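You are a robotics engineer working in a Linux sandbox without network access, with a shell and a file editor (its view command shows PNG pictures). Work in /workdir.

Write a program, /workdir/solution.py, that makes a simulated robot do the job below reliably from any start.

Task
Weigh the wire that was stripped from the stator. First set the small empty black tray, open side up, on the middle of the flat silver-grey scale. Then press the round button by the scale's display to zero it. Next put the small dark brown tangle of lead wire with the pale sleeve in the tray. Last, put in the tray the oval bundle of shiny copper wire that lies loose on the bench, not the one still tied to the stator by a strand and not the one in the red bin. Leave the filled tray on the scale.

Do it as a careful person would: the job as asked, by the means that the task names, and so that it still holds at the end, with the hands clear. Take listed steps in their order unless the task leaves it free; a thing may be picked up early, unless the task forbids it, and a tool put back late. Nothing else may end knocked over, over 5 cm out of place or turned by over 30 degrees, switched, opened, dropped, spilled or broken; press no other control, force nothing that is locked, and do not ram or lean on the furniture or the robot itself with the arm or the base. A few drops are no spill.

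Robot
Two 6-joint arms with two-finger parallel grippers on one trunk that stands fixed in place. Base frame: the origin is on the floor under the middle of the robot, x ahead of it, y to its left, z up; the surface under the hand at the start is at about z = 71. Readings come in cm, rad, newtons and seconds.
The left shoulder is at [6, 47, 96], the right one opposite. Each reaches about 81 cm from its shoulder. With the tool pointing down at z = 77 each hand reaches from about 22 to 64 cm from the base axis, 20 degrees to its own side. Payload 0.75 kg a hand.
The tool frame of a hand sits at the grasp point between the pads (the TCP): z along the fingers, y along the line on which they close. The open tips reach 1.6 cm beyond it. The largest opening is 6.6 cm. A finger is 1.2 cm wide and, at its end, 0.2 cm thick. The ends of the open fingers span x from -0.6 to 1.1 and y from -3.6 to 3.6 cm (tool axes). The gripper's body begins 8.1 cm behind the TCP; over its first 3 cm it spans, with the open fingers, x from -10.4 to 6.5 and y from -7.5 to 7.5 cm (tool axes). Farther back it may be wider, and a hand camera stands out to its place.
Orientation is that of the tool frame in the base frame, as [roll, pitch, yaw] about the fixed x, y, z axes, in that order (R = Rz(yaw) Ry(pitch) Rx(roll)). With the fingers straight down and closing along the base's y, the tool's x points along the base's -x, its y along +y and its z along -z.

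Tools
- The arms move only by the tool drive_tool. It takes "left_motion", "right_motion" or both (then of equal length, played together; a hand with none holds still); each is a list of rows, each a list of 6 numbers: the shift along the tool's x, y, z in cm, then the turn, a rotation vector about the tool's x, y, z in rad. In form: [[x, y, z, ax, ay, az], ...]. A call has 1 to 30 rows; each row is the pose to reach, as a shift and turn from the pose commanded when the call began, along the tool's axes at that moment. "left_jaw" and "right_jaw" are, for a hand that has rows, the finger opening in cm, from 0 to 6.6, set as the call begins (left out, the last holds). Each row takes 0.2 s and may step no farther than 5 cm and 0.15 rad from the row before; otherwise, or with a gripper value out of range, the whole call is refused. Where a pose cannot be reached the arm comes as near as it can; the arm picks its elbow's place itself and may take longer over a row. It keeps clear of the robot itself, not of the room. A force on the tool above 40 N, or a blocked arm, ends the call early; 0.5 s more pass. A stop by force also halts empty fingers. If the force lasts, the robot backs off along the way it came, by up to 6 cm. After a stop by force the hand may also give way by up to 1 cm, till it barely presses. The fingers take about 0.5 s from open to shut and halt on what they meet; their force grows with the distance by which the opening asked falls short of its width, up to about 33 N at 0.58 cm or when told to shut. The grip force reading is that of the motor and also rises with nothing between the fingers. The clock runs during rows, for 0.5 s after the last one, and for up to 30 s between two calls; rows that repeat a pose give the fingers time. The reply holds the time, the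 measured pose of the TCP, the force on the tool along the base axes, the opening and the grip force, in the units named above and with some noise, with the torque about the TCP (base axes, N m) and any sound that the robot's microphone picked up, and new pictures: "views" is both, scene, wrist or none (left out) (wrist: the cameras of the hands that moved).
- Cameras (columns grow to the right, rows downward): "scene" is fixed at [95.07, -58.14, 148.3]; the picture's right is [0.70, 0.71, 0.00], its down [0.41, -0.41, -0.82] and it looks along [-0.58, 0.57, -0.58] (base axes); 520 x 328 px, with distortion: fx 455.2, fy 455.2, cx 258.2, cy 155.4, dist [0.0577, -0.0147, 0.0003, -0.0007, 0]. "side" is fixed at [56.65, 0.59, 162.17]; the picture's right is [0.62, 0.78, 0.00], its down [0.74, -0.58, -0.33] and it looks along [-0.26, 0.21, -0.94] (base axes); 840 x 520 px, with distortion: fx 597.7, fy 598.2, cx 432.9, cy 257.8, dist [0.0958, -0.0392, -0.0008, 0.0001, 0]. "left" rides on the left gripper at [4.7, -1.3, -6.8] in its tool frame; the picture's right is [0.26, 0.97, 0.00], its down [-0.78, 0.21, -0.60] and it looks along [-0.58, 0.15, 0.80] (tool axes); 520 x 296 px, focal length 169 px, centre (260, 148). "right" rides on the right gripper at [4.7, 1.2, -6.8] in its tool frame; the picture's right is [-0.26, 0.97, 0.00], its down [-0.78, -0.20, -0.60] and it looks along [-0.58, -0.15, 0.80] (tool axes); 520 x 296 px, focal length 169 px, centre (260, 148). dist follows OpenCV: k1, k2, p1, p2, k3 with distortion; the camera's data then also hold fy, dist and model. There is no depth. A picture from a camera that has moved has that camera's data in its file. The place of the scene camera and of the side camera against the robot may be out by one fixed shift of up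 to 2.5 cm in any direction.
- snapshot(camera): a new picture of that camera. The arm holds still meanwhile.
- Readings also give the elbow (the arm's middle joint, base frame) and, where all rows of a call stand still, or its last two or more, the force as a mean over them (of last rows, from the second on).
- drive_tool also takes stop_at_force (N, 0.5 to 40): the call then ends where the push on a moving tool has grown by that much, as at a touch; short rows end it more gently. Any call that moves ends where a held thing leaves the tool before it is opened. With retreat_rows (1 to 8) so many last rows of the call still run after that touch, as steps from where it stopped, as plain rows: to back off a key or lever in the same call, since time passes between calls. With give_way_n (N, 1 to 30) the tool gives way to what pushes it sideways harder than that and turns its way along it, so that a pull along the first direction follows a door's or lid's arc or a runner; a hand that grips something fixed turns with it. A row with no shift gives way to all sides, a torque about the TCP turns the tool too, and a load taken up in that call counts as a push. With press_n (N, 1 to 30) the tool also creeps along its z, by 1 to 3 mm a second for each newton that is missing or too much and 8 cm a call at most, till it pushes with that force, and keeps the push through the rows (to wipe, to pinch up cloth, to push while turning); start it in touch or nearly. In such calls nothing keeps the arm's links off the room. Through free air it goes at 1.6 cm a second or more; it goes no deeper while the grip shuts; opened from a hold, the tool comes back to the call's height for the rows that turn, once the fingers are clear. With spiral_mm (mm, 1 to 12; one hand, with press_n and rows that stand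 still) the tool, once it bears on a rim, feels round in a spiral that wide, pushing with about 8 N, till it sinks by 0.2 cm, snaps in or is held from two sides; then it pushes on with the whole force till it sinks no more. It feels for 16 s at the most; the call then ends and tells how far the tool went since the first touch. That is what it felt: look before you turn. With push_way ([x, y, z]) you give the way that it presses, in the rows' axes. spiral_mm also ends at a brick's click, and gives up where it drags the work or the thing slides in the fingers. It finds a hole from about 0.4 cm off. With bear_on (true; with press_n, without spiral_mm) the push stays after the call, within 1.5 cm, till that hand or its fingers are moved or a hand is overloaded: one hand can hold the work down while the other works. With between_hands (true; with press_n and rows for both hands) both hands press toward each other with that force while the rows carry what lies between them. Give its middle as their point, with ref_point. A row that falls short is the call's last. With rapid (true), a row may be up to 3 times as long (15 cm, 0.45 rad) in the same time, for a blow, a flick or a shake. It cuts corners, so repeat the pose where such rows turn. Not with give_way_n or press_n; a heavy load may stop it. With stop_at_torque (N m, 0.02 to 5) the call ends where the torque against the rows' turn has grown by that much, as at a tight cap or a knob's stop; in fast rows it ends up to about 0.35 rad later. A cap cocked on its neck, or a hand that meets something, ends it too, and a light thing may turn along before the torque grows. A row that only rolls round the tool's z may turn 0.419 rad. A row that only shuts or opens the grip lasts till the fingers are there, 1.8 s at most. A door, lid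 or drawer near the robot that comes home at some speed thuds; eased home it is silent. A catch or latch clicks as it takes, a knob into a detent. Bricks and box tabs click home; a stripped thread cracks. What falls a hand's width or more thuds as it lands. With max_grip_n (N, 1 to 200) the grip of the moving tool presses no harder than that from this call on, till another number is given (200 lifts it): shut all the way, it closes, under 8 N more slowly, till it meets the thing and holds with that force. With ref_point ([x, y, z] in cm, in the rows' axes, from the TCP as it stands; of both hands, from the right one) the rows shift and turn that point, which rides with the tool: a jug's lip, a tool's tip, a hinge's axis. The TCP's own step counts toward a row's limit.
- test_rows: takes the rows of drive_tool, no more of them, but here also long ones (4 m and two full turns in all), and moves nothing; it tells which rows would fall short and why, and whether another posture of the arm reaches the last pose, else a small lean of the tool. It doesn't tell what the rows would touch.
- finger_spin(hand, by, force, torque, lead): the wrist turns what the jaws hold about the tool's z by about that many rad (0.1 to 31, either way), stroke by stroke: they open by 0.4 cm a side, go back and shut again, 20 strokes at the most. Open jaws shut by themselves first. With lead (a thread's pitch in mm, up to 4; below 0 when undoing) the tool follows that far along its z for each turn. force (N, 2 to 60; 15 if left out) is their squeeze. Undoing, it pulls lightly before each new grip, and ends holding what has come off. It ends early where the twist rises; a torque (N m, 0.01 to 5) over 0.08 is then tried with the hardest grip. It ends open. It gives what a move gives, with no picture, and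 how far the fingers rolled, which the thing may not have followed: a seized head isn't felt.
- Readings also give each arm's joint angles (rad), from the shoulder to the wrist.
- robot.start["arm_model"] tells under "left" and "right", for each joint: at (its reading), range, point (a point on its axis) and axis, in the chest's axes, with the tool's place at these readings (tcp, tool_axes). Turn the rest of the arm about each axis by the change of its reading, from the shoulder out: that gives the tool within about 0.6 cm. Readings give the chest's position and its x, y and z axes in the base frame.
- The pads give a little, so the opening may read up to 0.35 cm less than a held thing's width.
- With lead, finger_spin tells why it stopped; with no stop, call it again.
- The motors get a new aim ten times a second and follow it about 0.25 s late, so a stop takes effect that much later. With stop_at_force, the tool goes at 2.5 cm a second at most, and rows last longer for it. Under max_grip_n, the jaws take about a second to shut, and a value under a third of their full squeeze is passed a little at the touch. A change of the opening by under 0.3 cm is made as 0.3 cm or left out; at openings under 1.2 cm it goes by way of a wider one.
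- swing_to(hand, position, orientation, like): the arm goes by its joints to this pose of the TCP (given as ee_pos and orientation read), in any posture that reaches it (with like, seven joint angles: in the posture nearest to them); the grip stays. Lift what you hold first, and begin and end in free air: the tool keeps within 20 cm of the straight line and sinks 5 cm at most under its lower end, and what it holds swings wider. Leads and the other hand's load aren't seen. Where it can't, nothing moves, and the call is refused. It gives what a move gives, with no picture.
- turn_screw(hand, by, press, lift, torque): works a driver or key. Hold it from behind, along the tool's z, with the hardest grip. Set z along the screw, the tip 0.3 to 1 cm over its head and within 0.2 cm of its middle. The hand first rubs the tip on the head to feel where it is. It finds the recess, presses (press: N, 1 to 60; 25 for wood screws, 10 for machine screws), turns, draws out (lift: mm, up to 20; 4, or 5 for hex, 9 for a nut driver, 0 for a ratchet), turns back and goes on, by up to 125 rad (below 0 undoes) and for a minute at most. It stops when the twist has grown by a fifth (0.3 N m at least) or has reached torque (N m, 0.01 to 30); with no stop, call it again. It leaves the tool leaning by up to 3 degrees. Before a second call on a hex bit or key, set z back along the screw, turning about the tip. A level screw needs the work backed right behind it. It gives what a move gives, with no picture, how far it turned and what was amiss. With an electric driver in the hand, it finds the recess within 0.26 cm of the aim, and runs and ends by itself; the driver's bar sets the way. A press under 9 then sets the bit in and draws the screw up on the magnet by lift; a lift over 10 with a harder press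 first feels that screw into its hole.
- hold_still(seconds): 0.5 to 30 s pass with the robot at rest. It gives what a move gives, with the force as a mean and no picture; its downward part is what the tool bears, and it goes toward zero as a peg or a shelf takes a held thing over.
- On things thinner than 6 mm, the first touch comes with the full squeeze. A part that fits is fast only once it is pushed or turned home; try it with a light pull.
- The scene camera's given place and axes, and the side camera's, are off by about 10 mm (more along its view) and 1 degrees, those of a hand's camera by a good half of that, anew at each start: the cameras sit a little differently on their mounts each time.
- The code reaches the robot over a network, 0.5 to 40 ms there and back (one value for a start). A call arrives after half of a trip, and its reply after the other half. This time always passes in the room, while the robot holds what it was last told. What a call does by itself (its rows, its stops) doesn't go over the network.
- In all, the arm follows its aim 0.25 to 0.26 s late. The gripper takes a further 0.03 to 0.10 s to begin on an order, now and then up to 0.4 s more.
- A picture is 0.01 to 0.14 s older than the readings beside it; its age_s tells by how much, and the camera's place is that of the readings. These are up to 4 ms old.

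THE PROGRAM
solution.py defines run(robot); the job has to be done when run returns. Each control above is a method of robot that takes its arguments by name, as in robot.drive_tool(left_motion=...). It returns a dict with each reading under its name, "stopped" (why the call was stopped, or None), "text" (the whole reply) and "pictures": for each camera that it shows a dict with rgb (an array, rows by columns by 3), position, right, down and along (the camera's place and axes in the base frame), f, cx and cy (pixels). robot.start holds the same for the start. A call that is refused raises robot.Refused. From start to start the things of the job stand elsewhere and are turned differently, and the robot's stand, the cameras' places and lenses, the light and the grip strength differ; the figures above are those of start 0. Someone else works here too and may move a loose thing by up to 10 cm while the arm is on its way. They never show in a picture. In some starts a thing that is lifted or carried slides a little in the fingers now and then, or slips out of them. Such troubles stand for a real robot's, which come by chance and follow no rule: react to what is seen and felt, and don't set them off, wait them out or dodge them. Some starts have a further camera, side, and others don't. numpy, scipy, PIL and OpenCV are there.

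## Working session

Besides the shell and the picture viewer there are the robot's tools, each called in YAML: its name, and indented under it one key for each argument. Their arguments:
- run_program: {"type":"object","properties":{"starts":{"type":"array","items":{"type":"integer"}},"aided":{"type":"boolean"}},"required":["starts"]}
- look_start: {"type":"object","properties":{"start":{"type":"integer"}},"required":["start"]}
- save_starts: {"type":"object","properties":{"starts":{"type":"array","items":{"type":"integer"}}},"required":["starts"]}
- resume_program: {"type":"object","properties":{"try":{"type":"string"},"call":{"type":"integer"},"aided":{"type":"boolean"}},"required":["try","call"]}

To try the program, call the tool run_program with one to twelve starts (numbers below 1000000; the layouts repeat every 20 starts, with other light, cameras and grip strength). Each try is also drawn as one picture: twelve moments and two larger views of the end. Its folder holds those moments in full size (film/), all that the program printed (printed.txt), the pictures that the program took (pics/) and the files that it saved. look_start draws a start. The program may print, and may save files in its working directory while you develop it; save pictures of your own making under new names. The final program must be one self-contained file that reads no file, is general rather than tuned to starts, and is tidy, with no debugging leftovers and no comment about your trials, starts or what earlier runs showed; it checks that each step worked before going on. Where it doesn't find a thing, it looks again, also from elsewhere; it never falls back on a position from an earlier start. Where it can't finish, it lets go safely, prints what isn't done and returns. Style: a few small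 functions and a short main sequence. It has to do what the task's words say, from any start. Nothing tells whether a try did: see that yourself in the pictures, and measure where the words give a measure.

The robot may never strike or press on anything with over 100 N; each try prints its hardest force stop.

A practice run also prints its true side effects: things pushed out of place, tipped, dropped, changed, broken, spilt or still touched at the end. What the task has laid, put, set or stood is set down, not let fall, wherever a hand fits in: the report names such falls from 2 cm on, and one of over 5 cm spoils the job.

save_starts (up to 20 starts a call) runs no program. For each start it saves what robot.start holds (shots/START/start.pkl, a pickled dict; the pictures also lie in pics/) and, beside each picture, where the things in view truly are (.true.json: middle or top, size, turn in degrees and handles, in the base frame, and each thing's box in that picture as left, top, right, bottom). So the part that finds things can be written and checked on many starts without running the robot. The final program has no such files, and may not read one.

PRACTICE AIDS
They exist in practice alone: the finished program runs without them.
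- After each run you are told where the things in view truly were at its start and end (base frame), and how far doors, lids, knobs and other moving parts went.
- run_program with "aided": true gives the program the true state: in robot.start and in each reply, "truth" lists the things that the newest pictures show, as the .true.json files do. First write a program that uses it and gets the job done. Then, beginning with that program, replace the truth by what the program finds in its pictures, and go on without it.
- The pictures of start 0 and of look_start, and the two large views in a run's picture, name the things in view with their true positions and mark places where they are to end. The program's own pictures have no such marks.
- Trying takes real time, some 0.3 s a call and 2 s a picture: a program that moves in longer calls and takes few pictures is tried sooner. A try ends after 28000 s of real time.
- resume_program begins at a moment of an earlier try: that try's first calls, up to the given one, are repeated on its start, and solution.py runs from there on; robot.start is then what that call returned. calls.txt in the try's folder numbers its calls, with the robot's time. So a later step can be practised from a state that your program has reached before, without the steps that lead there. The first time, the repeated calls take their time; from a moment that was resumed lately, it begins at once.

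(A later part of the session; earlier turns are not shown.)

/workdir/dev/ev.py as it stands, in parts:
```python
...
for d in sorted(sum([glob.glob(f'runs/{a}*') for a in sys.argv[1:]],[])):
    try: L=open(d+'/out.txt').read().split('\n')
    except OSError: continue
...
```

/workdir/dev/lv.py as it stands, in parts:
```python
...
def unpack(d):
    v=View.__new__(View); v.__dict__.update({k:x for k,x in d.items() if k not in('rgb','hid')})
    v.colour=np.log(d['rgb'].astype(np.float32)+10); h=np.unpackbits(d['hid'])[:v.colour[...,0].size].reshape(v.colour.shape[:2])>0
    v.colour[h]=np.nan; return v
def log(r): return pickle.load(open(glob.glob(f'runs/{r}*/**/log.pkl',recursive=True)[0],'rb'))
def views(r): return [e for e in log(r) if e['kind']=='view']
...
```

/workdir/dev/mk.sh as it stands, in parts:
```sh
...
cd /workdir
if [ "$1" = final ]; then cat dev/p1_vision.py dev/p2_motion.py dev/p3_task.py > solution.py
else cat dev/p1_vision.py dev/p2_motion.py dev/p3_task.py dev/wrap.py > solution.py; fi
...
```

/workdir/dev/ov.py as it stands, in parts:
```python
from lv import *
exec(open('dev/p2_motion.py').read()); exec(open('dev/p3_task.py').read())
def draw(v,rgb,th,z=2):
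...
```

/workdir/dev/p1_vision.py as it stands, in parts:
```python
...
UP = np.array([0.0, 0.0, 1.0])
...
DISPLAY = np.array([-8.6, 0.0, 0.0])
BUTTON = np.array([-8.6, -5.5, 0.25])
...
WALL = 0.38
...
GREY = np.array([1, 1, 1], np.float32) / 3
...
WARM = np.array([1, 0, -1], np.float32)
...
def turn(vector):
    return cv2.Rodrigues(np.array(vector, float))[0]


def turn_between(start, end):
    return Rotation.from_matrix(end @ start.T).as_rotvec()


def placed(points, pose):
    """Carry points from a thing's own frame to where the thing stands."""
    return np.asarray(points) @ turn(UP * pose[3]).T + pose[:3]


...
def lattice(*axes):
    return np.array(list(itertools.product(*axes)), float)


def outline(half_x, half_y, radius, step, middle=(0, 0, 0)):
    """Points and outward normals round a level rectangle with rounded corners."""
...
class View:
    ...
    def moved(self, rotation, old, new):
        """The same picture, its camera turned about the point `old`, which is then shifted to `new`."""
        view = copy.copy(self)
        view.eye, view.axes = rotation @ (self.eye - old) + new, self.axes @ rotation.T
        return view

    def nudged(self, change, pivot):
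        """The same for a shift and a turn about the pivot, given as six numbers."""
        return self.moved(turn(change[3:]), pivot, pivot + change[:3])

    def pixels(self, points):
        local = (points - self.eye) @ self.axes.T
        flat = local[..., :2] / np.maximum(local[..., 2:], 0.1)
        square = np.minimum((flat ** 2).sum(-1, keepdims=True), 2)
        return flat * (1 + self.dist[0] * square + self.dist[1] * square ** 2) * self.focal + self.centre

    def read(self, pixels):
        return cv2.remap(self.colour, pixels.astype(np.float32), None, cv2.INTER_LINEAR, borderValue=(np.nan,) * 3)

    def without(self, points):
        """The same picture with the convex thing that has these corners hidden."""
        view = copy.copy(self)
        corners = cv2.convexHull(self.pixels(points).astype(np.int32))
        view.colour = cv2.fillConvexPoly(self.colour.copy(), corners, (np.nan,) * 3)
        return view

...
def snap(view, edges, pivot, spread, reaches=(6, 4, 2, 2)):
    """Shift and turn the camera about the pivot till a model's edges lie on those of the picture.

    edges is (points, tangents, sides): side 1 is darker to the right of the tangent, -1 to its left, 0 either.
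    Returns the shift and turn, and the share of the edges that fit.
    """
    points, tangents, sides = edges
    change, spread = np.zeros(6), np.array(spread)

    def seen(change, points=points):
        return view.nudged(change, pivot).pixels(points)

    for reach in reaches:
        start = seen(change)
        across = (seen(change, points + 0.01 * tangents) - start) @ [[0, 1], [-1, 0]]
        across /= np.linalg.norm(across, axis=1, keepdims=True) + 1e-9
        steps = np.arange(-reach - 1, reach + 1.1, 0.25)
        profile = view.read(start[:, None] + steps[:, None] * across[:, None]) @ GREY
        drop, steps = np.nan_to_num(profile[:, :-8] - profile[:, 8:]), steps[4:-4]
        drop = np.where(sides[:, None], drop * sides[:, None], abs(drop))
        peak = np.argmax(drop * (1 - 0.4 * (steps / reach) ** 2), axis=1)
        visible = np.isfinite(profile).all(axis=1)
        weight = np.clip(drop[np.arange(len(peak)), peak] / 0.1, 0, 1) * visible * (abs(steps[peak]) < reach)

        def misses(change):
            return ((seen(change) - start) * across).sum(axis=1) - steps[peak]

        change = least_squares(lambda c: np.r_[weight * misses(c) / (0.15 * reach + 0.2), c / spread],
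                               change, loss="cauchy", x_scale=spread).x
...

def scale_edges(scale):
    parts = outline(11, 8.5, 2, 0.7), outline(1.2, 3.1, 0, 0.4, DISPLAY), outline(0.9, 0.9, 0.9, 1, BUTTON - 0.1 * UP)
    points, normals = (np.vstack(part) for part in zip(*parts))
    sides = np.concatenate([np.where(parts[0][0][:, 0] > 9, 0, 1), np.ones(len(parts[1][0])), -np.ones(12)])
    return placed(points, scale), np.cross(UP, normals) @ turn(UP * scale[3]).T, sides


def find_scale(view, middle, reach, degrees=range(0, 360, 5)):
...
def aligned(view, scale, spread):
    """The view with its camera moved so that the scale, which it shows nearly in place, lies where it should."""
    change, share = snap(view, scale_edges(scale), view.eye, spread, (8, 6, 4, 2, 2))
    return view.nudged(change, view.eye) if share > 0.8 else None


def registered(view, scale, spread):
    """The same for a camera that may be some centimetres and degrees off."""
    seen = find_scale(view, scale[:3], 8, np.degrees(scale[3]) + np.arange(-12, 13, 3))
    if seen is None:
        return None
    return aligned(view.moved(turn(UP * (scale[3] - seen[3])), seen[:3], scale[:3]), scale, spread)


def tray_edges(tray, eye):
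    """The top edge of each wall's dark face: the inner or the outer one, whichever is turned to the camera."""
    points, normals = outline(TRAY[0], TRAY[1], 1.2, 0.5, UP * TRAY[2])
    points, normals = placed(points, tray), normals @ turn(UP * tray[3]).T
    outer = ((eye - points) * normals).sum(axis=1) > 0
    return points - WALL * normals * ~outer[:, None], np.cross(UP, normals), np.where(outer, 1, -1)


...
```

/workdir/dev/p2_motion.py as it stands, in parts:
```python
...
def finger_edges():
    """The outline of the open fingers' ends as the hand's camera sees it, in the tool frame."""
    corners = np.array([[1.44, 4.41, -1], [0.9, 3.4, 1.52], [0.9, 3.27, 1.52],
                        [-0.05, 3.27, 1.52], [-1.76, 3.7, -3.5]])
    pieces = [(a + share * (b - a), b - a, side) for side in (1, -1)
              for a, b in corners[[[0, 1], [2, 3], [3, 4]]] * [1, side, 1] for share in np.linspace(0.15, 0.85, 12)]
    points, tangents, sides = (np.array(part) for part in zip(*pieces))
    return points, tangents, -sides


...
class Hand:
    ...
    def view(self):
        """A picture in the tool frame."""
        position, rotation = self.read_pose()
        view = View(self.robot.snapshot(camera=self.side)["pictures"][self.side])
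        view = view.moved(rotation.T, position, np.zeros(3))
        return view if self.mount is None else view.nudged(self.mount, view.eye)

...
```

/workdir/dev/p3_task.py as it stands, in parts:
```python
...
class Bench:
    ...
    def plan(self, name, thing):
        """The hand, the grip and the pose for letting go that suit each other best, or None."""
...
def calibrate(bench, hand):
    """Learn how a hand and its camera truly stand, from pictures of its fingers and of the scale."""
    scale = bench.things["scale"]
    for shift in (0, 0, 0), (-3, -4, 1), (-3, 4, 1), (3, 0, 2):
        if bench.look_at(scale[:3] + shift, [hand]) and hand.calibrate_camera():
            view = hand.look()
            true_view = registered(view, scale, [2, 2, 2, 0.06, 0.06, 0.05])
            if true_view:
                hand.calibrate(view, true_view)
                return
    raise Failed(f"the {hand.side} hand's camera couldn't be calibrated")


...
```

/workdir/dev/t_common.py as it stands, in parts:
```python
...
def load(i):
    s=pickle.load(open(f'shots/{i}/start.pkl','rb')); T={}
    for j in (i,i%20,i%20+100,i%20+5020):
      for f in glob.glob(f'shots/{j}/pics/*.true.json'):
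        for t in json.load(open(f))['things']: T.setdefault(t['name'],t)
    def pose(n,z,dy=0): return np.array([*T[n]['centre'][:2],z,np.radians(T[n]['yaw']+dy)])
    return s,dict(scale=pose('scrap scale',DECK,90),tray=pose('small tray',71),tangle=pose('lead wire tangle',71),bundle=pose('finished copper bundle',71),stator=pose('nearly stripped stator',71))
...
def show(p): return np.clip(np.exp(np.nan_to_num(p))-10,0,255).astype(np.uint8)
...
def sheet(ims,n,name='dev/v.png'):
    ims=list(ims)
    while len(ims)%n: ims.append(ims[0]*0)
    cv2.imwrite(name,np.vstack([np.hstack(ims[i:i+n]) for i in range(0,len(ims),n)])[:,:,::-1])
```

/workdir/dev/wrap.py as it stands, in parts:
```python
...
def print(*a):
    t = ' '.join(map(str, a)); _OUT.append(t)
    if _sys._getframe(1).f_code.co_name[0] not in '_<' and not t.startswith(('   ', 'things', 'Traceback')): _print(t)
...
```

```bash
cd /workdir; cat dev/lv.py; grep -H "^calibrated" runs/01[123]_start*/out.txt | awk -F: '{print $1, $2}' | sed 's#runs/##; s#/out.txt##' | awk '{k=$1; $1=""; a[k]=a[k] " |" $0} END{for(k in a) print k a[k]}' | sort | sed 's/calibrated //g' | cut -c1-200
```

```text
import sys,pickle,glob; sys.path.insert(0,'dev')
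from t_common import *
def unpack(d):
    v=View.__new__(View); v.__dict__.update({k:x for k,x in d.items() if k not in('rgb','hid')})
    v.colour=np.log(d['rgb'].astype(np.float32)+10); h=np.unpackbits(d['hid'])[:v.colour[...,0].size].reshape(v.colour.shape[:2])>0
    v.colour[h]=np.nan; return v
def log(r): return pickle.load(open(glob.glob(f'runs/{r}*/**/log.pkl',recursive=True)[0],'rb'))
def views(r): return [e for e in log(r) if e['kind']=='view']
if __name__=='__main__':
    V=views(sys.argv[1]); ims=[]
    sel=[int(a) for a in sys.argv[2:]] or range(len(V))
    for k in sel:
        e=V[k]; im=cv2.resize(e['view']['rgb'],(520,296)).copy()
        cv2.putText(im,f"{k} #{e['n']} {e['tag']} {e['who']}",(3,290),0,.5,(255,255,0),1); ims.append(im)
    sheet(ims,3)
011_start223 | right [-0.87 2.64 0.32] [ 3.23 -0.89 -1.02] | left [0.06 1.05 0.2 ] [ 1.93 -2.84 -6.38] | left [-0.11 1.02 -0.24] [ 1.68 -2.23 -7.14]
011_start244 | right [-0.86 0.71 0.5 ] [ 0.47 -1.14 -0.15] | left [-0.22 -0.45 0.25] [ 3.8 -3.17 1.33] | left [-0.29 -0.43 -0.09] [ 4.02 -2.44 0.25]
011_start265 | right [-1. -0.54 0.37] [-0.62 -2.54 1.78] | left [-0.94 0.18 0.45] [-2.7 3. -0.58] | left [-0.63 -0.4 0.24] [-0.55 3.73 0.06]
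011_start288 | right [-0.32 -2.54 0.67] [-2.53 1.21 -0.26] | left [-0.78 -3.11 0.2 ] [-1.11 0.93 -4.33] | left [-0.57 -2.94 0.06] [-0.78 1.78 -3.72]
011_start309 | right [ 0.03 -1.22 0.01] [-0.8 -0.59 0.28] | left [ 0.05 -0.36 0.27] [ 1.79 -0.63 -2.77] | left [ 0.44 -0.74 -0.08] [ 3.27 1.02 -3.16]
011_start330 | right [-1.9 -1.96 0.3 ] [ 1.48 1.28 -2.07] | left [-1.83 -1.85 0.27] [ 1.08 -3.42 1.34] | right [-1.53 -1.61 0.24] [ 0.76 2.13 -2.83]
011_start351 | right [-4.41 0.14 0.09] [ 0.63 -3.36 -2.91] | left [-3.44 -0.49 0.08] [ 4.07 -2.67 -4.23] | left [-3.45 -0.46 -0.17] [ 4.01 -1.16 -5.2 ]
011_start372 | right [0.26 1.38 0.45] [ 4.6 3.73 -2.98] | left [0.94 1.08 0.23] [ 2.04 0.1 -2.98] | left [ 0.9 1.26 -0.17] [ 2.21 0.26 -3.08]
011_start393 | right [0.12 3.34 0.46] [-0.82 1.82 2.03] | left [-0.36 3.13 0.13] [-0.79 2.07 1.05] | right [0.17 3.05 0.13] [0.08 2.23 1.13]
011_start414 | right [-1.08 1.86 -0.02] [ 1.32 -0.2 -2.92] | left [-0.53 2.09 0.2 ] [ 0.89 2.23 -2.57] | left [-0.27 2.25 -0.13] [ 1.86 2.84 -2.23]
012_start414 | right [-1.06 1.75 0.02] [ 1.56 -0.04 -3.05] | left [-0.51 2.09 0.21] [ 0.87 2.28 -2.52] | left [-0.36 2.3 -0.1 ] [ 1.61 2.23 -2.12] | left [-0.25 2.22 -0.14] [ 1.85 2.75 -2.21]
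013_start435 | right [-0.74 -1.9 0.23] [ 1.19 -0.77 -2.03] | left [-0.29 -1.98 0.14] [ 3.37 -0.84 -0.48] | left [-0.21 -2.07 -0.15] [ 3.64 -0.31 -1.31] | left [-0.24 -2.03 -0.13] [ 3.38 -0.47 -1.24]
013_start456 | right [-0.15 0.46 0.33] [-3.65 -1.49 -2.23] | left [-0.62 -0.08 0.23] [-0.81 1.8 -0.84] | right [-0.09 -0.15 -0.02] [-1.92 -0.48 -1.12] | right [ 0.01 -0.21 -0.03] [-1.75 -0.38 -1.14]
013_start477 | right [-0.21 2.17 0.38] [-1.91 0.49 -0.06] | left [-2.41 2.19 0.26] [-2.52 -4.76 2.67] | right [0.2 1.48 0.11] [ 0.22 1.9 -0.35] | right [0.25 1.4 0.07] [ 0.42 2.07 -0.34]
013_start498 | right [ 0.34 -1.75 0.43] [ 0.6 0.89 -2.05] | left [ 0.39 -0.52 0.27] [-0.86 1.58 6.69] | right [ 0.85 -1.65 0.33] [ 0.53 2.42 -3.34] | right [ 0.91 -1.69 0.28] [ 0.75 2.66 -3.24]
013_start519 | right [-1.77 1.22 0.01] [ 1.51 -1.84 -2.13] | left [-2.84 0.76 0.32] [-1.1 -3.07 1.84] | right [-1.58 0.87 -0.08] [ 1.56 -1.29 -2.02] | right [-1.58 0.89 -0.01] [ 1.55 -1.24 -1.93]
013_start520 | right [ 2.67 -0.24 0.09] [-1.55 -2.95 -3.02] | left [ 2.2 -0.72 0.3 ] [-0.01 -3.48 -3.87] | left [ 2.29 -1.02 -0.02] [ 0.29 -3.07 -4.39] | left [ 2.35 -1.03 -0.03] [ 0.4 -2.72 -4.48]
013_start541 | right [-0.15 1.91 -0.03] [-0.22 -1.31 -0.32] | left [0.28 1.71 0.15] [ 3.28 -0.51 1.01] | left [ 0.4 1.73 -0.25] [3.83 0.31 0.66] | left [ 0.54 1.65 -0.33] [4.17 1.02 0.6 ]
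013_start562 | right [-0.97 0.88 0.37] [ 3.05 0.46 -5.35] | left [-0.42 0.61 0.32] [1.22 1.44 1.32] | right [-0.97 1.16 0.25] [ 2.74 0.63 -5.84] | right [-0.96 1.1 0.23] [ 2.83 0.7 -5.87]
013_start586 | right [ 1.47 0.36 -0.15] [-1.74 -4.07 0.86] | left [ 0.64 -0.34 0.26] [-2.11 -1.79 1.52] | left [ 1.07 -0.7 -0.01] [-0.61 -1.01 2.08] | left [ 1.36 -0.81 -0.04] [-0.16 0.58 2.07]
013_start607 | right [-0.35 0.53 -0.19] [-0.95 -2.09 1.01] | left [-0.59 1.69 0.33] [ 0.9 -0.45 -3.9 ] | right [-0.26 0.57 -0.31] [-0.87 -1.57 1.96] | right [-0.29 0.6 -0.31] [-1. -1.71 2.09]
```

```bash
cd /workdir; cat dev/t_common.py; cat > dev/c1.py <<'E'
import sys; sys.path.insert(0,'dev')
from lv import *
np.set_printoptions(precision=2,suppress=True,linewidth=200)
V=views(sys.argv[1])
for k,e in enumerate(V): print(k,e['n'],e['tag'],e['who'])
ims=[]
for k in map(int,sys.argv[2:]):
    e=V[k]; v=unpack(e['view']); scale=e['things']['scale']
    tv=registered(v,scale,[2,2,2,.06,.06,.05])
    for it in range(4):
        print(k,'eye',tv.eye-v.eye,'turn',np.degrees(turn_between(v.axes.T,tv.axes.T)))
        im=cv2.resize(e['view']['rgb'],None,fx=3,fy=3,interpolation=cv2.INTER_CUBIC)
        for p in tv.pixels(scale_edges(scale)[0]): cv2.circle(im,tuple(np.rint((p+.5)*3-.5).astype(int)),1,(255,0,0),-1)
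        if it in(0,3): ims.append(im[150:750,400:1200])
        ch,sh=snap(tv,scale_edges(scale),tv.eye,[2,2,2,.06,.06,.05],(8,6,4,2,2)); print('  share',sh); tv=tv.nudged(ch,tv.eye)
cv2.imwrite('dev/v.png',np.hstack(ims)[...,::-1])
E
python dev/c1.py 013_start477 2
```

```text
import sys,pickle,json,glob,time; sys.path.insert(0,'dev')
from p1_vision import *
np.set_printoptions(precision=2,suppress=True,linewidth=200)
STARTS=list(range(20))+list(range(100,120))+list(range(5020,5040))
def load(i):
    s=pickle.load(open(f'shots/{i}/start.pkl','rb')); T={}
    for j in (i,i%20,i%20+100,i%20+5020):
      for f in glob.glob(f'shots/{j}/pics/*.true.json'):
        for t in json.load(open(f))['things']: T.setdefault(t['name'],t)
    def pose(n,z,dy=0): return np.array([*T[n]['centre'][:2],z,np.radians(T[n]['yaw']+dy)])
    return s,dict(scale=pose('scrap scale',DECK,90),tray=pose('small tray',71),tangle=pose('lead wire tangle',71),bundle=pose('finished copper bundle',71),stator=pose('nearly stripped stator',71))
def wrap(a,p=np.pi): return (a+p/2)%p-p/2
def reg_start(s,T,cam):
    v=View(s['pictures'][cam]); c,sh=snap(v,scale_edges(T['scale']),v.eye,[2,2,2,.015,.015,.015],(20,14,10,6,4,2,2))
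    return v.moved(turn(c[3:]),v.eye,v.eye+c[:3]),sh
def reg_start(s,T,cam):
    v=View(s['pictures'][cam])
    p=find_scale(v,T['scale'],6,np.degrees(T['scale'][3])+np.arange(-9,10,3))
    if p is None: return None,0
    v=v.moved(turn(UP*(T['scale'][3]-p[3])),p[:3],T['scale'][:3])
    c,sh=snap(v,scale_edges(T['scale']),T['scale'][:3],[1,1,1.5,.015,.015,.05] if cam in('scene','side') else [1,1,1,.06,.06,.05],(8,6,4,2,2))
    return v.moved(turn(c[3:]),T['scale'][:3],T['scale'][:3]+c[:3]),sh
def show(p): return np.clip(np.exp(np.nan_to_num(p))-10,0,255).astype(np.uint8)
def grey(a,k): return np.repeat(np.clip(128+np.nan_to_num(a)*k,0,255).astype(np.uint8)[...,None],3,2)
def sheet(ims,n,name='dev/v.png'):
    ims=list(ims)
    while len(ims)%n: ims.append(ims[0]*0)
    cv2.imwrite(name,np.vstack([np.hstack(ims[i:i+n]) for i in range(0,len(ims),n)])[:,:,::-1])
0 5 scene persist/survey/sightings
1 7 right persist/survey/calibrate/look_at/look_from
2 8 right persist/survey/calibrate
3 11 left persist/survey/calibrate/look_at/look_from
4 12 left persist/survey/calibrate
5 14 scene persist/survey
6 15 side persist/survey
7 17 left persist/survey/look_at/look_from
8 20 right persist/put/approach/look_from
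9 32 right persist/put/inspect/look_at/look_from
10 34 right persist/tare/view_display/look_from
11 42 right persist/tare/view_display/look_from
12 45 left persist/put/approach/look_from
13 59 left persist/put/inspect/look_at/look_from
14 61 left persist/put/approach/look_from
15 73 left persist/put/inspect/look_at/look_from
16 75 left persist/put/approach/look_from
2 eye [-0.16  2.37  0.45] turn [-1.91  0.49 -0.06]
  share 0.974025974025974
2 eye [-0.19  2.39  0.43] turn [-1.95  0.43 -0.04]
  share 0.974025974025974
2 eye [-0.15  2.38  0.45] turn [-1.92  0.51 -0.06]
  share 0.9675324675324676
2 eye [-0.19  2.38  0.43] turn [-1.91  0.44 -0.06]
  share 0.9675324675324676
```

```bash
cd /workdir; python dev/c1.py 013_start477 4 | tail -8
```

```text
4 eye [-2.89  2.26 -0.07] turn [-2.52 -4.76  2.67]
  share 0.9142857142857143
4 eye [-2.95  2.33 -0.09] turn [-2.65 -4.87  2.66]
  share 0.9214285714285714
4 eye [-2.95  2.3  -0.09] turn [-2.6  -4.87  2.65]
  share 0.9142857142857143
4 eye [-2.92  2.26 -0.09] turn [-2.51 -4.81  2.65]
  share 0.9214285714285714
```

View /workdir/dev/v.png

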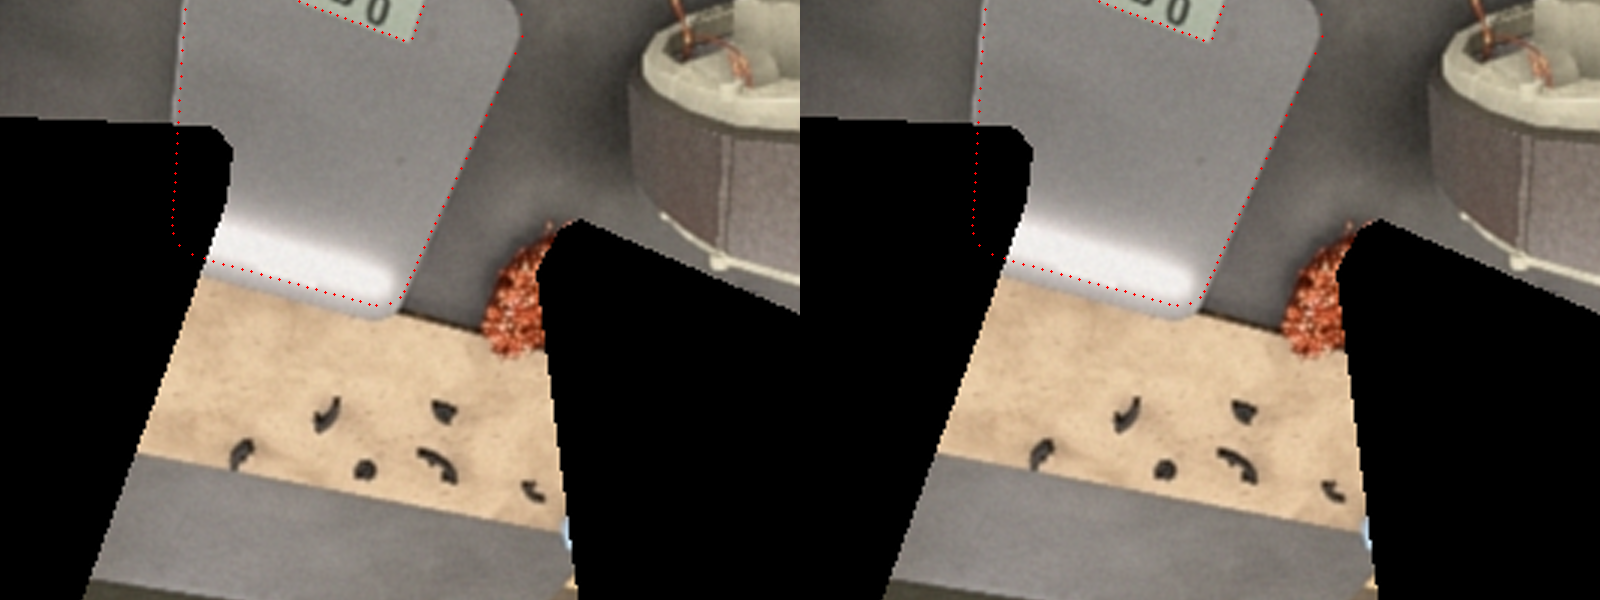

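```bash
cd /workdir; cat > dev/c2.py <<'E'
import sys,os; sys.path.insert(0,'dev')
from lv import *
out=[]
for r in sorted(glob.glob('runs/0*_start*/log.pkl')):
    name=r.split('/')[1]
    if name<'009': continue
    try: V=views(name)
    except Exception as x: print(name,x); continue
    for k,e in enumerate(V):
        if e['hand'] and 'scrap scale' in e['truth'] and (e['who'].endswith('calibrate') or 'inspect' in e['who'] or 'view_display' in e['who']):
            out.append((name,k,e))
pickle.dump(out,open('dev/cal.pkl','wb')); print(len(out))
ims=[]
for name,k,e in out:
    if e['who'].endswith('calibrate') and name>'011':
        v=unpack(e['view']); sc=e['things']['scale']; tv=registered(v,sc,[2,2,2,.06,.06,.05])
        p,_=tv.moved(turn(-UP*sc[3]),sc[:3],np.zeros(3)).plan(np.zeros(3),np.array([14,11]),0.125)
        im=show(p).copy(); cv2.putText(im,name[9:]+e['tag'][0],(3,12),0,.45,(255,255,0),1); ims.append(im)
sheet(ims,10)
E
python dev/c2.py
```

```text
76
```

View /workdir/dev/v.png

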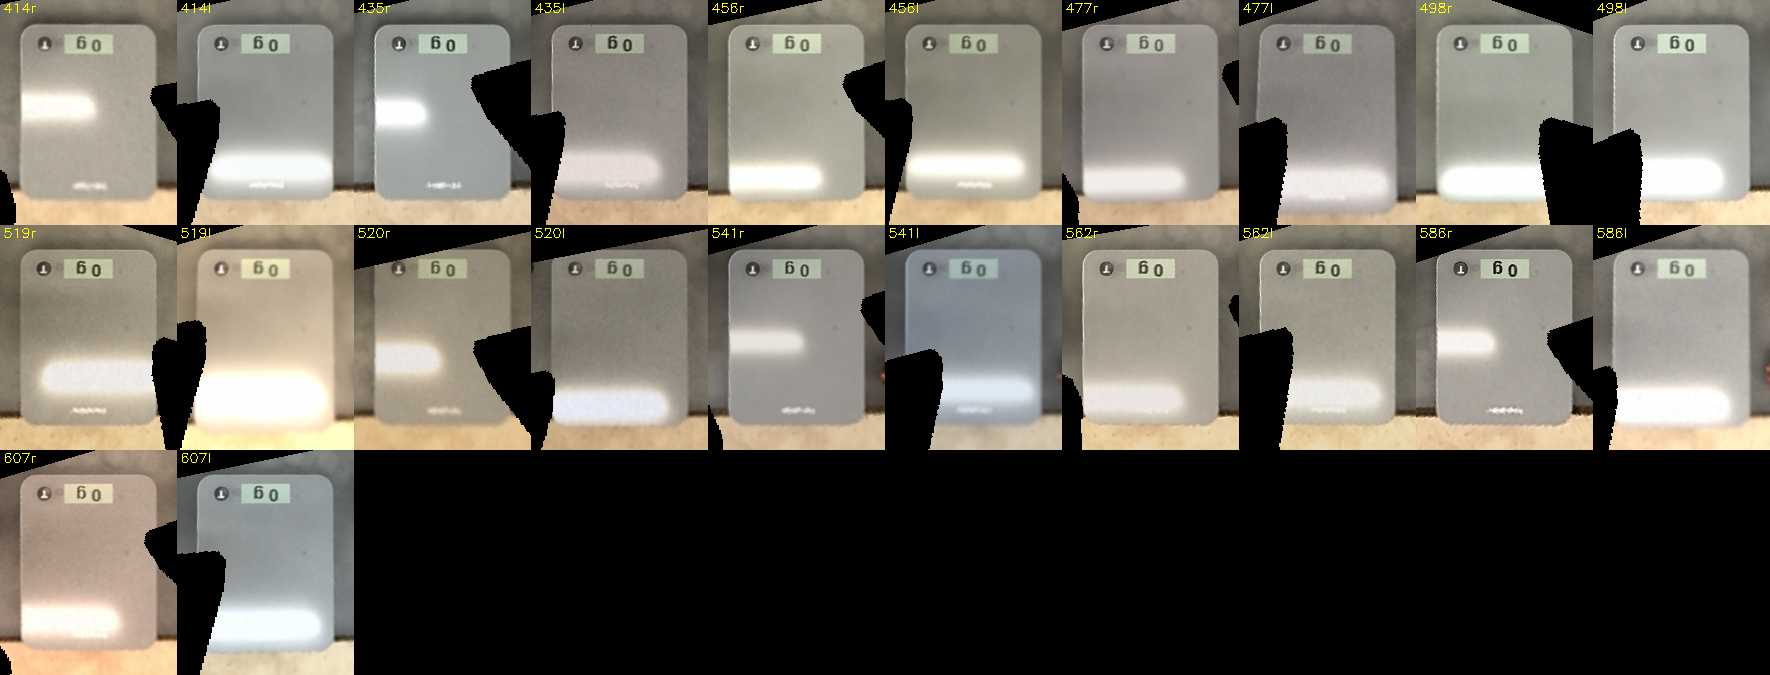

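```bash
cd /workdir; cp dev/p1_vision.py dev/p1_before.py; python - <<'E'
s=open('dev/p1_vision.py').read()
s=s.replace('''    edges is (points, tangents, sides): side 1 is darker to the right of the tangent, -1 to its left, 0 either.
''','''    edges is (points, tangents, mixes): in its mix of colours, each edge is lower to the right of its tangent.
''')
s=s.replace("    points, tangents, sides = edges\n","    points, tangents, mixes = edges\n")
s=s.replace('''        profile = view.read(start[:, None] + steps[:, None] * across[:, None]) @ GREY
        drop, steps = np.nan_to_num(profile[:, :-8] - profile[:, 8:]), steps[4:-4]
        drop = np.where(sides[:, None], drop * sides[:, None], abs(drop))
''','''        profile = (view.read(start[:, None] + steps[:, None] * across[:, None]) * mixes[:, None]).sum(axis=2)
        drop, steps = np.nan_to_num(profile[:, :-8] - profile[:, 8:]), steps[4:-4]
''')
s=s.replace('''def scale_edges(scale):
    parts = outline(11, 8.5, 2, 0.7), outline(1.2, 3.1, 0, 0.4, DISPLAY), outline(0.9, 0.9, 0.9, 1, BUTTON - 0.1 * UP)
    points, normals = (np.vstack(part) for part in zip(*parts))
    sides = np.concatenate([np.where(parts[0][0][:, 0] > 9, 0, 1), np.ones(len(parts[1][0])), -np.ones(12)])
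    return placed(points, scale), np.cross(UP, normals) @ turn(UP * scale[3]).T, sides
''','''def scale_edges(scale):
    """Outline, display and button. The far end is told from the wood by its hue, since lamps glare on it."""
    parts = outline(11, 8.5, 2, 0.7), outline(1.2, 3.1, 0, 0.4, DISPLAY), outline(0.9, 0.9, 0.9, 1, BUTTON - 0.1 * UP)
    points, normals = (np.vstack(part) for part in zip(*parts))
    mixes = np.select([points[:, :1] > 10, points[:, 2:] > 0], [-WARM, -GREY], GREY)
    return placed(points, scale), np.cross(UP, normals) @ turn(UP * scale[3]).T, mixes
''')
s=s.replace('''    outer = ((eye - points) * normals).sum(axis=1) > 0
    return points - WALL * normals * ~outer[:, None], np.cross(UP, normals), np.where(outer, 1, -1)
''','''    outer = ((eye - points) * normals).sum(axis=1, keepdims=True) > 0
    return points - WALL * normals * ~outer, np.cross(UP, normals), np.where(outer, GREY, -GREY)
''')
open('dev/p1_vision.py','w').write(s)
s=open('dev/p2_motion.py').read()
s=s.replace('''    pieces = [(a + share * (b - a), b - a, side) for side in (1, -1)
''','''    pieces = [(a + share * (b - a), b - a, -side * GREY) for side in (1, -1)
''').replace('''    points, tangents, sides = (np.array(part) for part in zip(*pieces))
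    return points, tangents, -sides
''','''    return [np.array(part) for part in zip(*pieces)]
''')
open('dev/p2_motion.py','w').write(s)
E
cat > dev/c3.py <<'E'
import sys,os; sys.path.insert(0,'dev')
from lv import *
import p1_before as old, p1_vision as new
C=pickle.load(open('dev/cal.pkl','rb'))
def cal(mod,e,iters=1):
    v=unpack(e['view']); v.__class__=mod.View; sc=e['things']['scale']
    if 'tray' in e['things'] and not e['who'].endswith('calibrate'):
        v=v.without(placed(lattice((-7.8,7.8),(-6.8,6.8),(0,3.3)),e['things']['tray']))
    if 'display' in e['who']: tv=mod.aligned(v,sc,[.7,.7,.7,.02,.02,.02])
    else: tv=mod.registered(v,sc,[2,2,2,.06,.06,.05])
    if tv is None: return np.full(7,np.nan)
    share=mod.snap(tv,mod.scale_edges(sc),tv.eye,[.01]*3+[1e-4]*3,(2,))[1]
    R=tv.axes.T@v.axes; p=e['hand']['pose'][0]
    shift=e['hand']['shift']+R@(p-v.eye)+tv.eye-p
    off=np.r_[sc[:2]-e['truth']['scrap scale']['centre'][:2],0]
    return np.r_[shift-off,np.degrees(turn_between(np.eye(3),R@e['hand']['twist'])),share]
A=[]
for name,k,e in C:
    a,b=cal(old,e),cal(new,e); A.append((a,b))
    if len(sys.argv)>1: print(name[9:],k,e['tag'][0],e['who'].split('/')[2][:7].ljust(8),a,b)
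A=np.array(A); print(np.sqrt(np.nanmean(A**2,0)),np.isnan(A[:,:,0]).sum(0))
E
python dev/c3.py v
```

```text
414 2 r calibra  [-0.37  0.    0.02  1.56 -0.04 -3.05  0.99] [-0.43 -0.06 -0.03  1.76 -0.25 -3.08  1.  ]
414 4 l calibra  [ 0.18  0.33  0.21  0.87  2.28 -2.52  0.99] [ 0.07  0.31  0.2   0.93  1.98 -2.53  1.  ]
414 9 l inspect  [ 0.73 -0.02  0.05  1.91  3.51 -2.59  1.  ] [ 0.51 -0.02  0.08  1.92  2.93 -2.57  1.  ]
414 10 l view_di  [ 0.33  0.55 -0.1   1.58  2.18 -2.11  0.97] [ 0.39  0.54 -0.1   1.6   2.52 -2.15  0.97]
414 11 l view_di  [ 0.44  0.47 -0.14  1.85  2.75 -2.21  1.  ] [ 0.44  0.47 -0.14  1.85  2.75 -2.21  1.  ]
414 13 l inspect  [nan nan nan nan nan nan nan] [nan nan nan nan nan nan nan]
414 15 l inspect  [ 0.78  0.22  0.16  0.99  3.5  -2.62  1.  ] [ 0.78  0.22  0.16  0.99  3.5  -2.62  1.  ]
435 2 r calibra  [-0.25  0.28  0.23  1.19 -0.77 -2.03  0.99] [-0.36  0.22  0.13  1.41 -1.12 -2.05  1.  ]
435 4 l calibra  [ 0.2   0.2   0.14  3.37 -0.84 -0.48  0.98] [ 0.09  0.22  0.16  3.32 -1.11 -0.56  1.  ]
435 9 l inspect  [ 0.88 -0.14  0.16  4.09  1.26 -0.7   1.  ] [ 1.69 -0.22 -0.01  4.25  3.31 -0.82  0.91]
435 10 l view_di  [ 0.28  0.12 -0.15  3.64 -0.31 -1.31  1.  ] [ 0.28  0.12 -0.15  3.64 -0.31 -1.31  1.  ]
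435 11 l view_di  [ 0.26  0.14 -0.16  3.53 -0.49 -1.21  1.  ] [ 0.33  0.13 -0.16  3.56 -0.02 -1.23  1.  ]
435 13 l inspect  [ 0.99 -0.3  -0.3   4.73  1.41 -0.36  1.  ] [ 0.99 -0.3  -0.3   4.73  1.41 -0.36  1.  ]
435 15 l inspect  [ 0.59  0.42  0.36  3.1   1.27 -0.83  0.99] [ 0.3   0.58  0.39  2.76  0.61 -0.73  1.  ]
456 2 r calibra  [ 0.23  0.13  0.33 -3.65 -1.49 -2.23  0.97] [ 0.25 -0.67  0.09 -1.69 -1.38 -2.37  1.  ]
456 4 l calibra  [-0.24 -0.4   0.23 -0.81  1.8  -0.84  0.99] [-0.43 -0.51  0.21 -0.57  1.3  -0.94  1.  ]
456 9 r inspect  [ 0.83 -1.12  0.03 -1.07  0.64 -2.82  0.81] [ 0.21 -0.74  0.13 -1.92 -0.91 -2.81  1.  ]
456 10 r view_di  [ 0.28 -0.48 -0.02 -1.92 -0.48 -1.12  0.96] [ 0.28 -0.48 -0.02 -1.92 -0.48 -1.12  0.96]
456 11 r view_di  [ 0.39 -0.54 -0.03 -1.75 -0.38 -1.14  1.  ] [ 0.39 -0.54 -0.03 -1.75 -0.38 -1.14  1.  ]
456 21 l inspect  [nan nan nan nan nan nan nan] [nan nan nan nan nan nan nan]
456 23 l inspect  [-0.25 -0.26  0.34 -1.25  1.43 -1.03  1.  ] [-0.21 -0.21  0.29 -1.38  1.53 -1.09  1.  ]
477 2 r calibra  [-0.23  0.43  0.38 -1.91  0.49 -0.06  0.97] [-0.05 -0.48  0.23  0.28  0.99 -0.17  1.  ]
477 4 l calibra  [-2.43  0.45  0.26 -2.52 -4.76  2.67  0.92] [-0.17 -0.32  0.41 -0.44  1.03  3.37  1.  ]
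477 9 r inspect  [ 0.33 -0.67  0.28  0.48  1.76 -0.1   1.  ] [ 0.33 -0.67  0.28  0.48  1.76 -0.1   1.  ]
477 10 r view_di  [ 0.18 -0.27  0.11  0.22  1.9  -0.35  1.  ] [ 0.18 -0.27  0.11  0.22  1.9  -0.35  1.  ]
477 11 r view_di  [ 0.23 -0.34  0.07  0.42  2.07 -0.34  1.  ] [ 0.23 -0.34  0.07  0.42  2.07 -0.34  1.  ]
477 13 l inspect  [ 0.2  -0.02  0.41 -0.92  1.8   3.22  0.99] [-0.12 -0.46  0.46  0.04  1.01  3.01  0.96]
477 15 l inspect  [ 0.12 -0.36  0.4  -0.26  1.6   3.14  1.  ] [ 0.12 -0.35  0.41 -0.26  1.59  3.14  1.  ]
498 2 r calibra  [-0.26 -0.72  0.43  0.6   0.89 -2.05  1.  ] [ 0.21 -0.64  0.44  0.35  2.09 -2.21  1.  ]
498 4 l calibra  [-0.22  0.5   0.27 -0.86  1.58  6.69  0.97] [ 0.02 -0.16  0.2   0.76  2.08  6.69  1.  ]
498 9 r inspect  [ 1.21 -1.02  0.16  1.63  4.48 -2.06  0.89] [ 1.15 -1.05  0.15  1.71  4.34 -2.1   0.91]
498 10 r view_di  [ 0.24 -0.63  0.33  0.53  2.42 -3.34  1.  ] [ 0.24 -0.63  0.33  0.53  2.42 -3.34  1.  ]
498 11 r view_di  [ 0.33 -0.65  0.29  0.69  2.79 -3.26  1.  ] [ 0.33 -0.65  0.29  0.69  2.79 -3.26  1.  ]
498 13 l inspect  [nan nan nan nan nan nan nan] [nan nan nan nan nan nan nan]
498 15 l inspect  [0.07 0.03 0.17 0.3  2.06 6.36 1.  ] [0.33 0.08 0.13 0.21 2.7  6.32 0.99]
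519 2 r calibra  [-0.38  0.86  0.01  1.51 -1.84 -2.13  1.  ] [-0.41  0.97 -0.01  1.24 -1.94 -2.09  1.  ]
519 4 l calibra  [-1.45  0.39  0.32 -1.1  -3.07  1.84  0.94] [-1.95  0.39  0.24 -1.14 -4.37  1.69  0.94]
519 9 r inspect  [ 0.26  0.57  0.    1.67 -0.71 -2.    1.  ] [ 0.26  0.57  0.    1.67 -0.71 -2.    1.  ]
519 10 r view_di  [-0.19  0.5  -0.08  1.56 -1.29 -2.02  0.99] [-0.19  0.5  -0.08  1.56 -1.29 -2.02  0.99]
519 11 r view_di  [-0.19  0.53 -0.01  1.55 -1.24 -1.93  1.  ] [-0.19  0.53 -0.01  1.55 -1.24 -1.93  1.  ]
519 13 l inspect  [-0.46 -0.17  0.57  0.46 -0.49  2.47  1.  ] [-0.46 -0.17  0.57  0.46 -0.49  2.47  1.  ]
519 15 l inspect  [ 0.48  0.09  0.43 -0.13  1.78  2.37  0.99] [ 0.48  0.09  0.43 -0.13  1.78  2.37  0.99]
520 2 r calibra  [ 0.07  0.01  0.09 -1.55 -2.95 -3.02  0.99] [-0.06 -0.08  0.03 -1.28 -3.33 -3.06  1.  ]
520 4 l calibra  [-0.39 -0.47  0.3  -0.01 -3.48 -3.87  1.  ] [-0.13 -0.7   0.27  0.53 -2.79 -3.85  1.  ]
520 9 l inspect  [nan nan nan nan nan nan nan] [nan nan nan nan nan nan nan]
520 10 l view_di  [-0.3  -0.78 -0.02  0.29 -3.07 -4.39  1.  ] [-0.31 -0.77 -0.01  0.25 -3.07 -4.42  0.99]
520 11 l view_di  [-0.27 -0.8  -0.04  0.45 -2.9  -4.47  0.98] [-0.25 -0.8  -0.03  0.47 -2.75 -4.48  1.  ]
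520 13 l inspect  [nan nan nan nan nan nan nan] [nan nan nan nan nan nan nan]
520 15 l inspect  [ 0.13 -0.44  0.27  0.02 -2.28 -3.87  1.  ] [ 0.13 -0.44  0.27  0.02 -2.28 -3.87  1.  ]
541 2 r calibra  [-0.16  0.27 -0.03 -0.22 -1.31 -0.32  0.99] [-0.28  0.24 -0.09 -0.11 -1.69 -0.33  1.  ]
541 4 l calibra  [ 0.27  0.08  0.15  3.28 -0.51  1.01  0.99] [ 0.17  0.08  0.14  3.26 -0.78  0.96  1.  ]
541 9 l inspect  [ 0.8  -0.12 -0.01  3.73  1.07  0.89  1.  ] [ 0.8  -0.12 -0.01  3.73  1.07  0.89  1.  ]
541 10 l view_di  [ 0.39  0.1  -0.25  3.83  0.31  0.66  1.  ] [ 0.39  0.1  -0.25  3.83  0.31  0.66  1.  ]
541 11 l view_di  [ 0.53  0.02 -0.33  4.17  1.02  0.6   1.  ] [ 0.53  0.02 -0.33  4.17  1.02  0.6   1.  ]
541 13 l inspect  [ 0.5   0.47 -0.19  2.11  0.62  0.9   1.  ] [-0.    0.43  0.    2.22 -0.6   0.95  1.  ]
541 18 l inspect  [nan nan nan nan nan nan nan] [nan nan nan nan nan nan nan]
562 2 r calibra  [-0.28  0.11  0.37  3.05  0.46 -5.35  0.95] [-0.55  0.23  0.39  2.81 -0.23 -5.4   1.  ]
562 4 l calibra  [ 0.27 -0.17  0.32  1.22  1.44  1.32  1.  ] [-0.03 -0.18  0.29  1.24  0.65  1.25  1.  ]
562 10 r view_di  [-0.29  0.38  0.25  2.81  0.59 -5.8   0.99] [-0.29  0.38  0.25  2.81  0.59 -5.8   0.99]
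562 11 r view_di  [-0.27  0.33  0.23  2.83  0.7  -5.87  1.  ] [-0.27  0.33  0.23  2.83  0.7  -5.87  1.  ]
562 13 l inspect  [0.76 0.24 0.16 0.41 2.09 1.28 1.  ] [0.29 0.29 0.32 0.32 0.94 1.36 1.  ]
562 15 l inspect  [ 1.11 -0.19  0.19  1.16  3.61  1.21  1.  ] [ 0.43 -0.09  0.31  0.89  1.93  1.25  1.  ]
586 2 r calibra  [-0.13  0.63 -0.15 -1.74 -4.07  0.86  0.98] [-0.15  0.47 -0.26 -1.25 -4.2   0.9   1.  ]
586 4 l calibra  [-0.96 -0.08  0.26 -2.11 -1.79  1.52  0.98] [-0.5  -0.83  0.19 -0.3  -0.65  1.62  1.  ]
586 9 l inspect  [nan nan nan nan nan nan nan] [nan nan nan nan nan nan nan]
586 10 l view_di  [-0.54 -0.43 -0.01 -0.61 -1.01  2.08  1.  ] [-0.49 -0.44 -0.02 -0.55 -0.76  2.07  1.  ]
586 11 l view_di  [-0.25 -0.54 -0.04 -0.17  0.5   2.08  0.98] [-0.45 -0.51 -0.04 -0.34 -0.72  2.12  0.99]
586 13 l inspect  [-0.39  0.05  0.34 -2.78  0.4   1.48  0.81] [-0.39  0.05  0.34 -2.78  0.4   1.48  0.81]
586 15 l inspect  [nan nan nan nan nan nan nan] [nan nan nan nan nan nan nan]
607 2 r calibra  [ 0.09 -0.04 -0.19 -0.95 -2.09  1.01  0.97] [-0.15  0.   -0.16 -1.08 -2.71  0.9   1.  ]
607 4 l calibra  [-0.15  1.12  0.33  0.9  -0.45 -3.9   0.96] [ 0.22  0.29  0.35  2.84  0.55 -3.82  1.  ]
607 9 r inspect  [ 1.18 -0.27 -0.41 -0.53  0.74  0.92  1.  ] [ 1.18 -0.27 -0.41 -0.53  0.74  0.92  1.  ]
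607 10 r view_di  [ 0.18  0.   -0.31 -0.87 -1.57  1.96  1.  ] [ 0.18  0.   -0.31 -0.87 -1.57  1.96  1.  ]
607 11 r view_di  [ 0.15  0.03 -0.31 -1.   -1.71  2.09  1.  ] [ 0.15  0.03 -0.31 -1.   -1.71  2.09  1.  ]
607 13 l inspect  [nan nan nan nan nan nan nan] [nan nan nan nan nan nan nan]
607 15 l inspect  [nan nan nan nan nan nan nan] [nan nan nan nan nan nan nan]
[[0.59 0.45 0.25 2.   1.98 2.64 0.98]
 [0.51 0.44 0.24 1.92 1.92 2.66 0.99]] [10 10]
```

```bash
cd /workdir; cat > dev/pe.py <<'E'
import sys,re,glob,numpy as np
np.set_printoptions(precision=2,suppress=True,linewidth=200)
N={'tray':'small tray','tangle':'lead wire tangle','bundle':'finished copper bundle'}
def vec(s): return np.array([float(x) for x in re.split(r'[ ,]+',s.strip())])
for f in sorted(sum((glob.glob(f'runs/{a}*/out.txt') for a in sys.argv[1:]),[])):
    T={}; B={}; out=f[5:-8].ljust(13); name=None
    for l in open(f):
        m=re.match(r'\s+TRUTH (.*) \[(.*)\] (\S+) (\S+)',l)
        if m: T[m[1]]=np.r_[vec(m[2]),float(m[3])]
        m=re.match(r'find (\w+) \S+ \[(.*)\]',l)
        if m and (m[1]!='scale' or 'scale' not in B): B[m[1]]=vec(m[2])
        m=re.match(r'plan (\w+) (\w+)',l)
        if m and m[1] in N: name=m[1]; hand=m[2][0]
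        m=re.match(r'.*set_down/(travel|move) \d+ to \[(.*?)\] err \[(.*?)\]',l)
        if m: last=(dict(T),vec(m[2])+vec(m[3]))
        m=re.match(r'.*set_down/touch \d+ to \[(.*?)\] err \[(.*?)\]',l)
        if m and name!='tray' and N[name] in last[0]:
            t,p=last; e=(t[N[name]]-t['small tray'])[:2]-(p[:2]-B['tray'][:2]); tray0=t['small tray']
            out+=f' | {name[:3]} {hand} {e} dz {vec(m[2])[2]:.1f}'; pend=True
        if 'let_go/move' in l and name!='tray': out+=f' tray {np.hypot(*(T["small tray"]-tray0)[:2]):.1f}'
    print(out)
E
python dev/pe.py 011 012 013
```

```text
011_start223  | tan l [-0.44 -0.03] dz 0.8 | bun l [0.17 0.1 ] dz 0.8
011_start244  | tan l [ 0.2  -1.36] dz 0.3 | bun l [-1.28 -0.25] dz 0.2
011_start265  | tan l [-0.45 -0.66] dz 0.8 | bun l [-0.23  0.6 ] dz 0.1
011_start288  | tan l [0.2  0.48] dz 0.6 | bun l [-0.84  2.69] dz 0.8
011_start309  | tan l [-0.28  0.01] dz 1.1 | bun l [-0.84  0.47] dz 0.1
011_start330  | tan l [ 0.29 -1.07] dz 1.1 | bun l [-1.41 -0.71] dz 0.4
011_start351  | tan l [-0.54 -0.58] dz 1.3 | bun l [-0.64 -0.74] dz 1.1
011_start372  | tan l [ 1.35 -0.27] dz 0.8 | bun l [0.52 0.86] dz 0.4
011_start393  | tan l [-0.26  1.66] dz 0.3 | bun l [-0.66  2.54] dz 0.8
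011_start414  | tan l [-0.49 -0.51] dz 0.5 | bun l [ 0.53 -0.65] dz 0.8
012_start414  | tan l [0.   0.44] dz 0.5 tray 0.0 | bun l [-0.44  2.14] dz 1.3 tray 0.0
013_start435  | tan l [-0.68 -0.48] dz 0.6 tray 0.0 | bun l [-0.66  0.51] dz 0.3 tray 0.0
013_start456  | tan l [0.1  0.07] dz 0.6 tray 0.0 | bun l [-0.57  0.75] dz 0.5 tray 0.0
013_start477  | tan l [ 2.51 -0.65] dz 3.4 tray 1.7 | bun l [ 2.56 -2.28] dz 1.0 tray 0.0
013_start498  | tan l [1.04 0.32] dz 0.9 tray 0.0 | bun l [ 0.06 -0.15] dz 0.4 tray 0.0
013_start519  | tan l [ 1.48 -0.43] dz 0.6 tray 1.2 | bun l [ 1.34 -1.29] dz 0.7 tray 0.0
013_start520  | tan l [0.19 1.15] dz 0.5 tray 0.0 | bun l [-0.71  0.06] dz 0.1 tray 0.0
013_start541  | tan l [-0.35  0.37] dz 0.6 tray 0.0 | bun l [-0.31 -0.47] dz -0.1 tray 0.0 | bun l [0.52 0.74] dz 0.7 tray 0.0
013_start562  | tan l [-0.4   0.27] dz 0.7 tray 0.0 | bun l [-0.92 -0.26] dz 0.5 tray 0.3
013_start586  | tan l [-0.71  0.21] dz 0.5 tray 0.0 | bun l [1.11 0.93] dz 0.7 tray 0.0
013_start607  | tan l [ 1.06 -1.48] dz 0.6 tray 0.0 | bun l [-0.41  0.42] dz 1.0 tray 0.0
```

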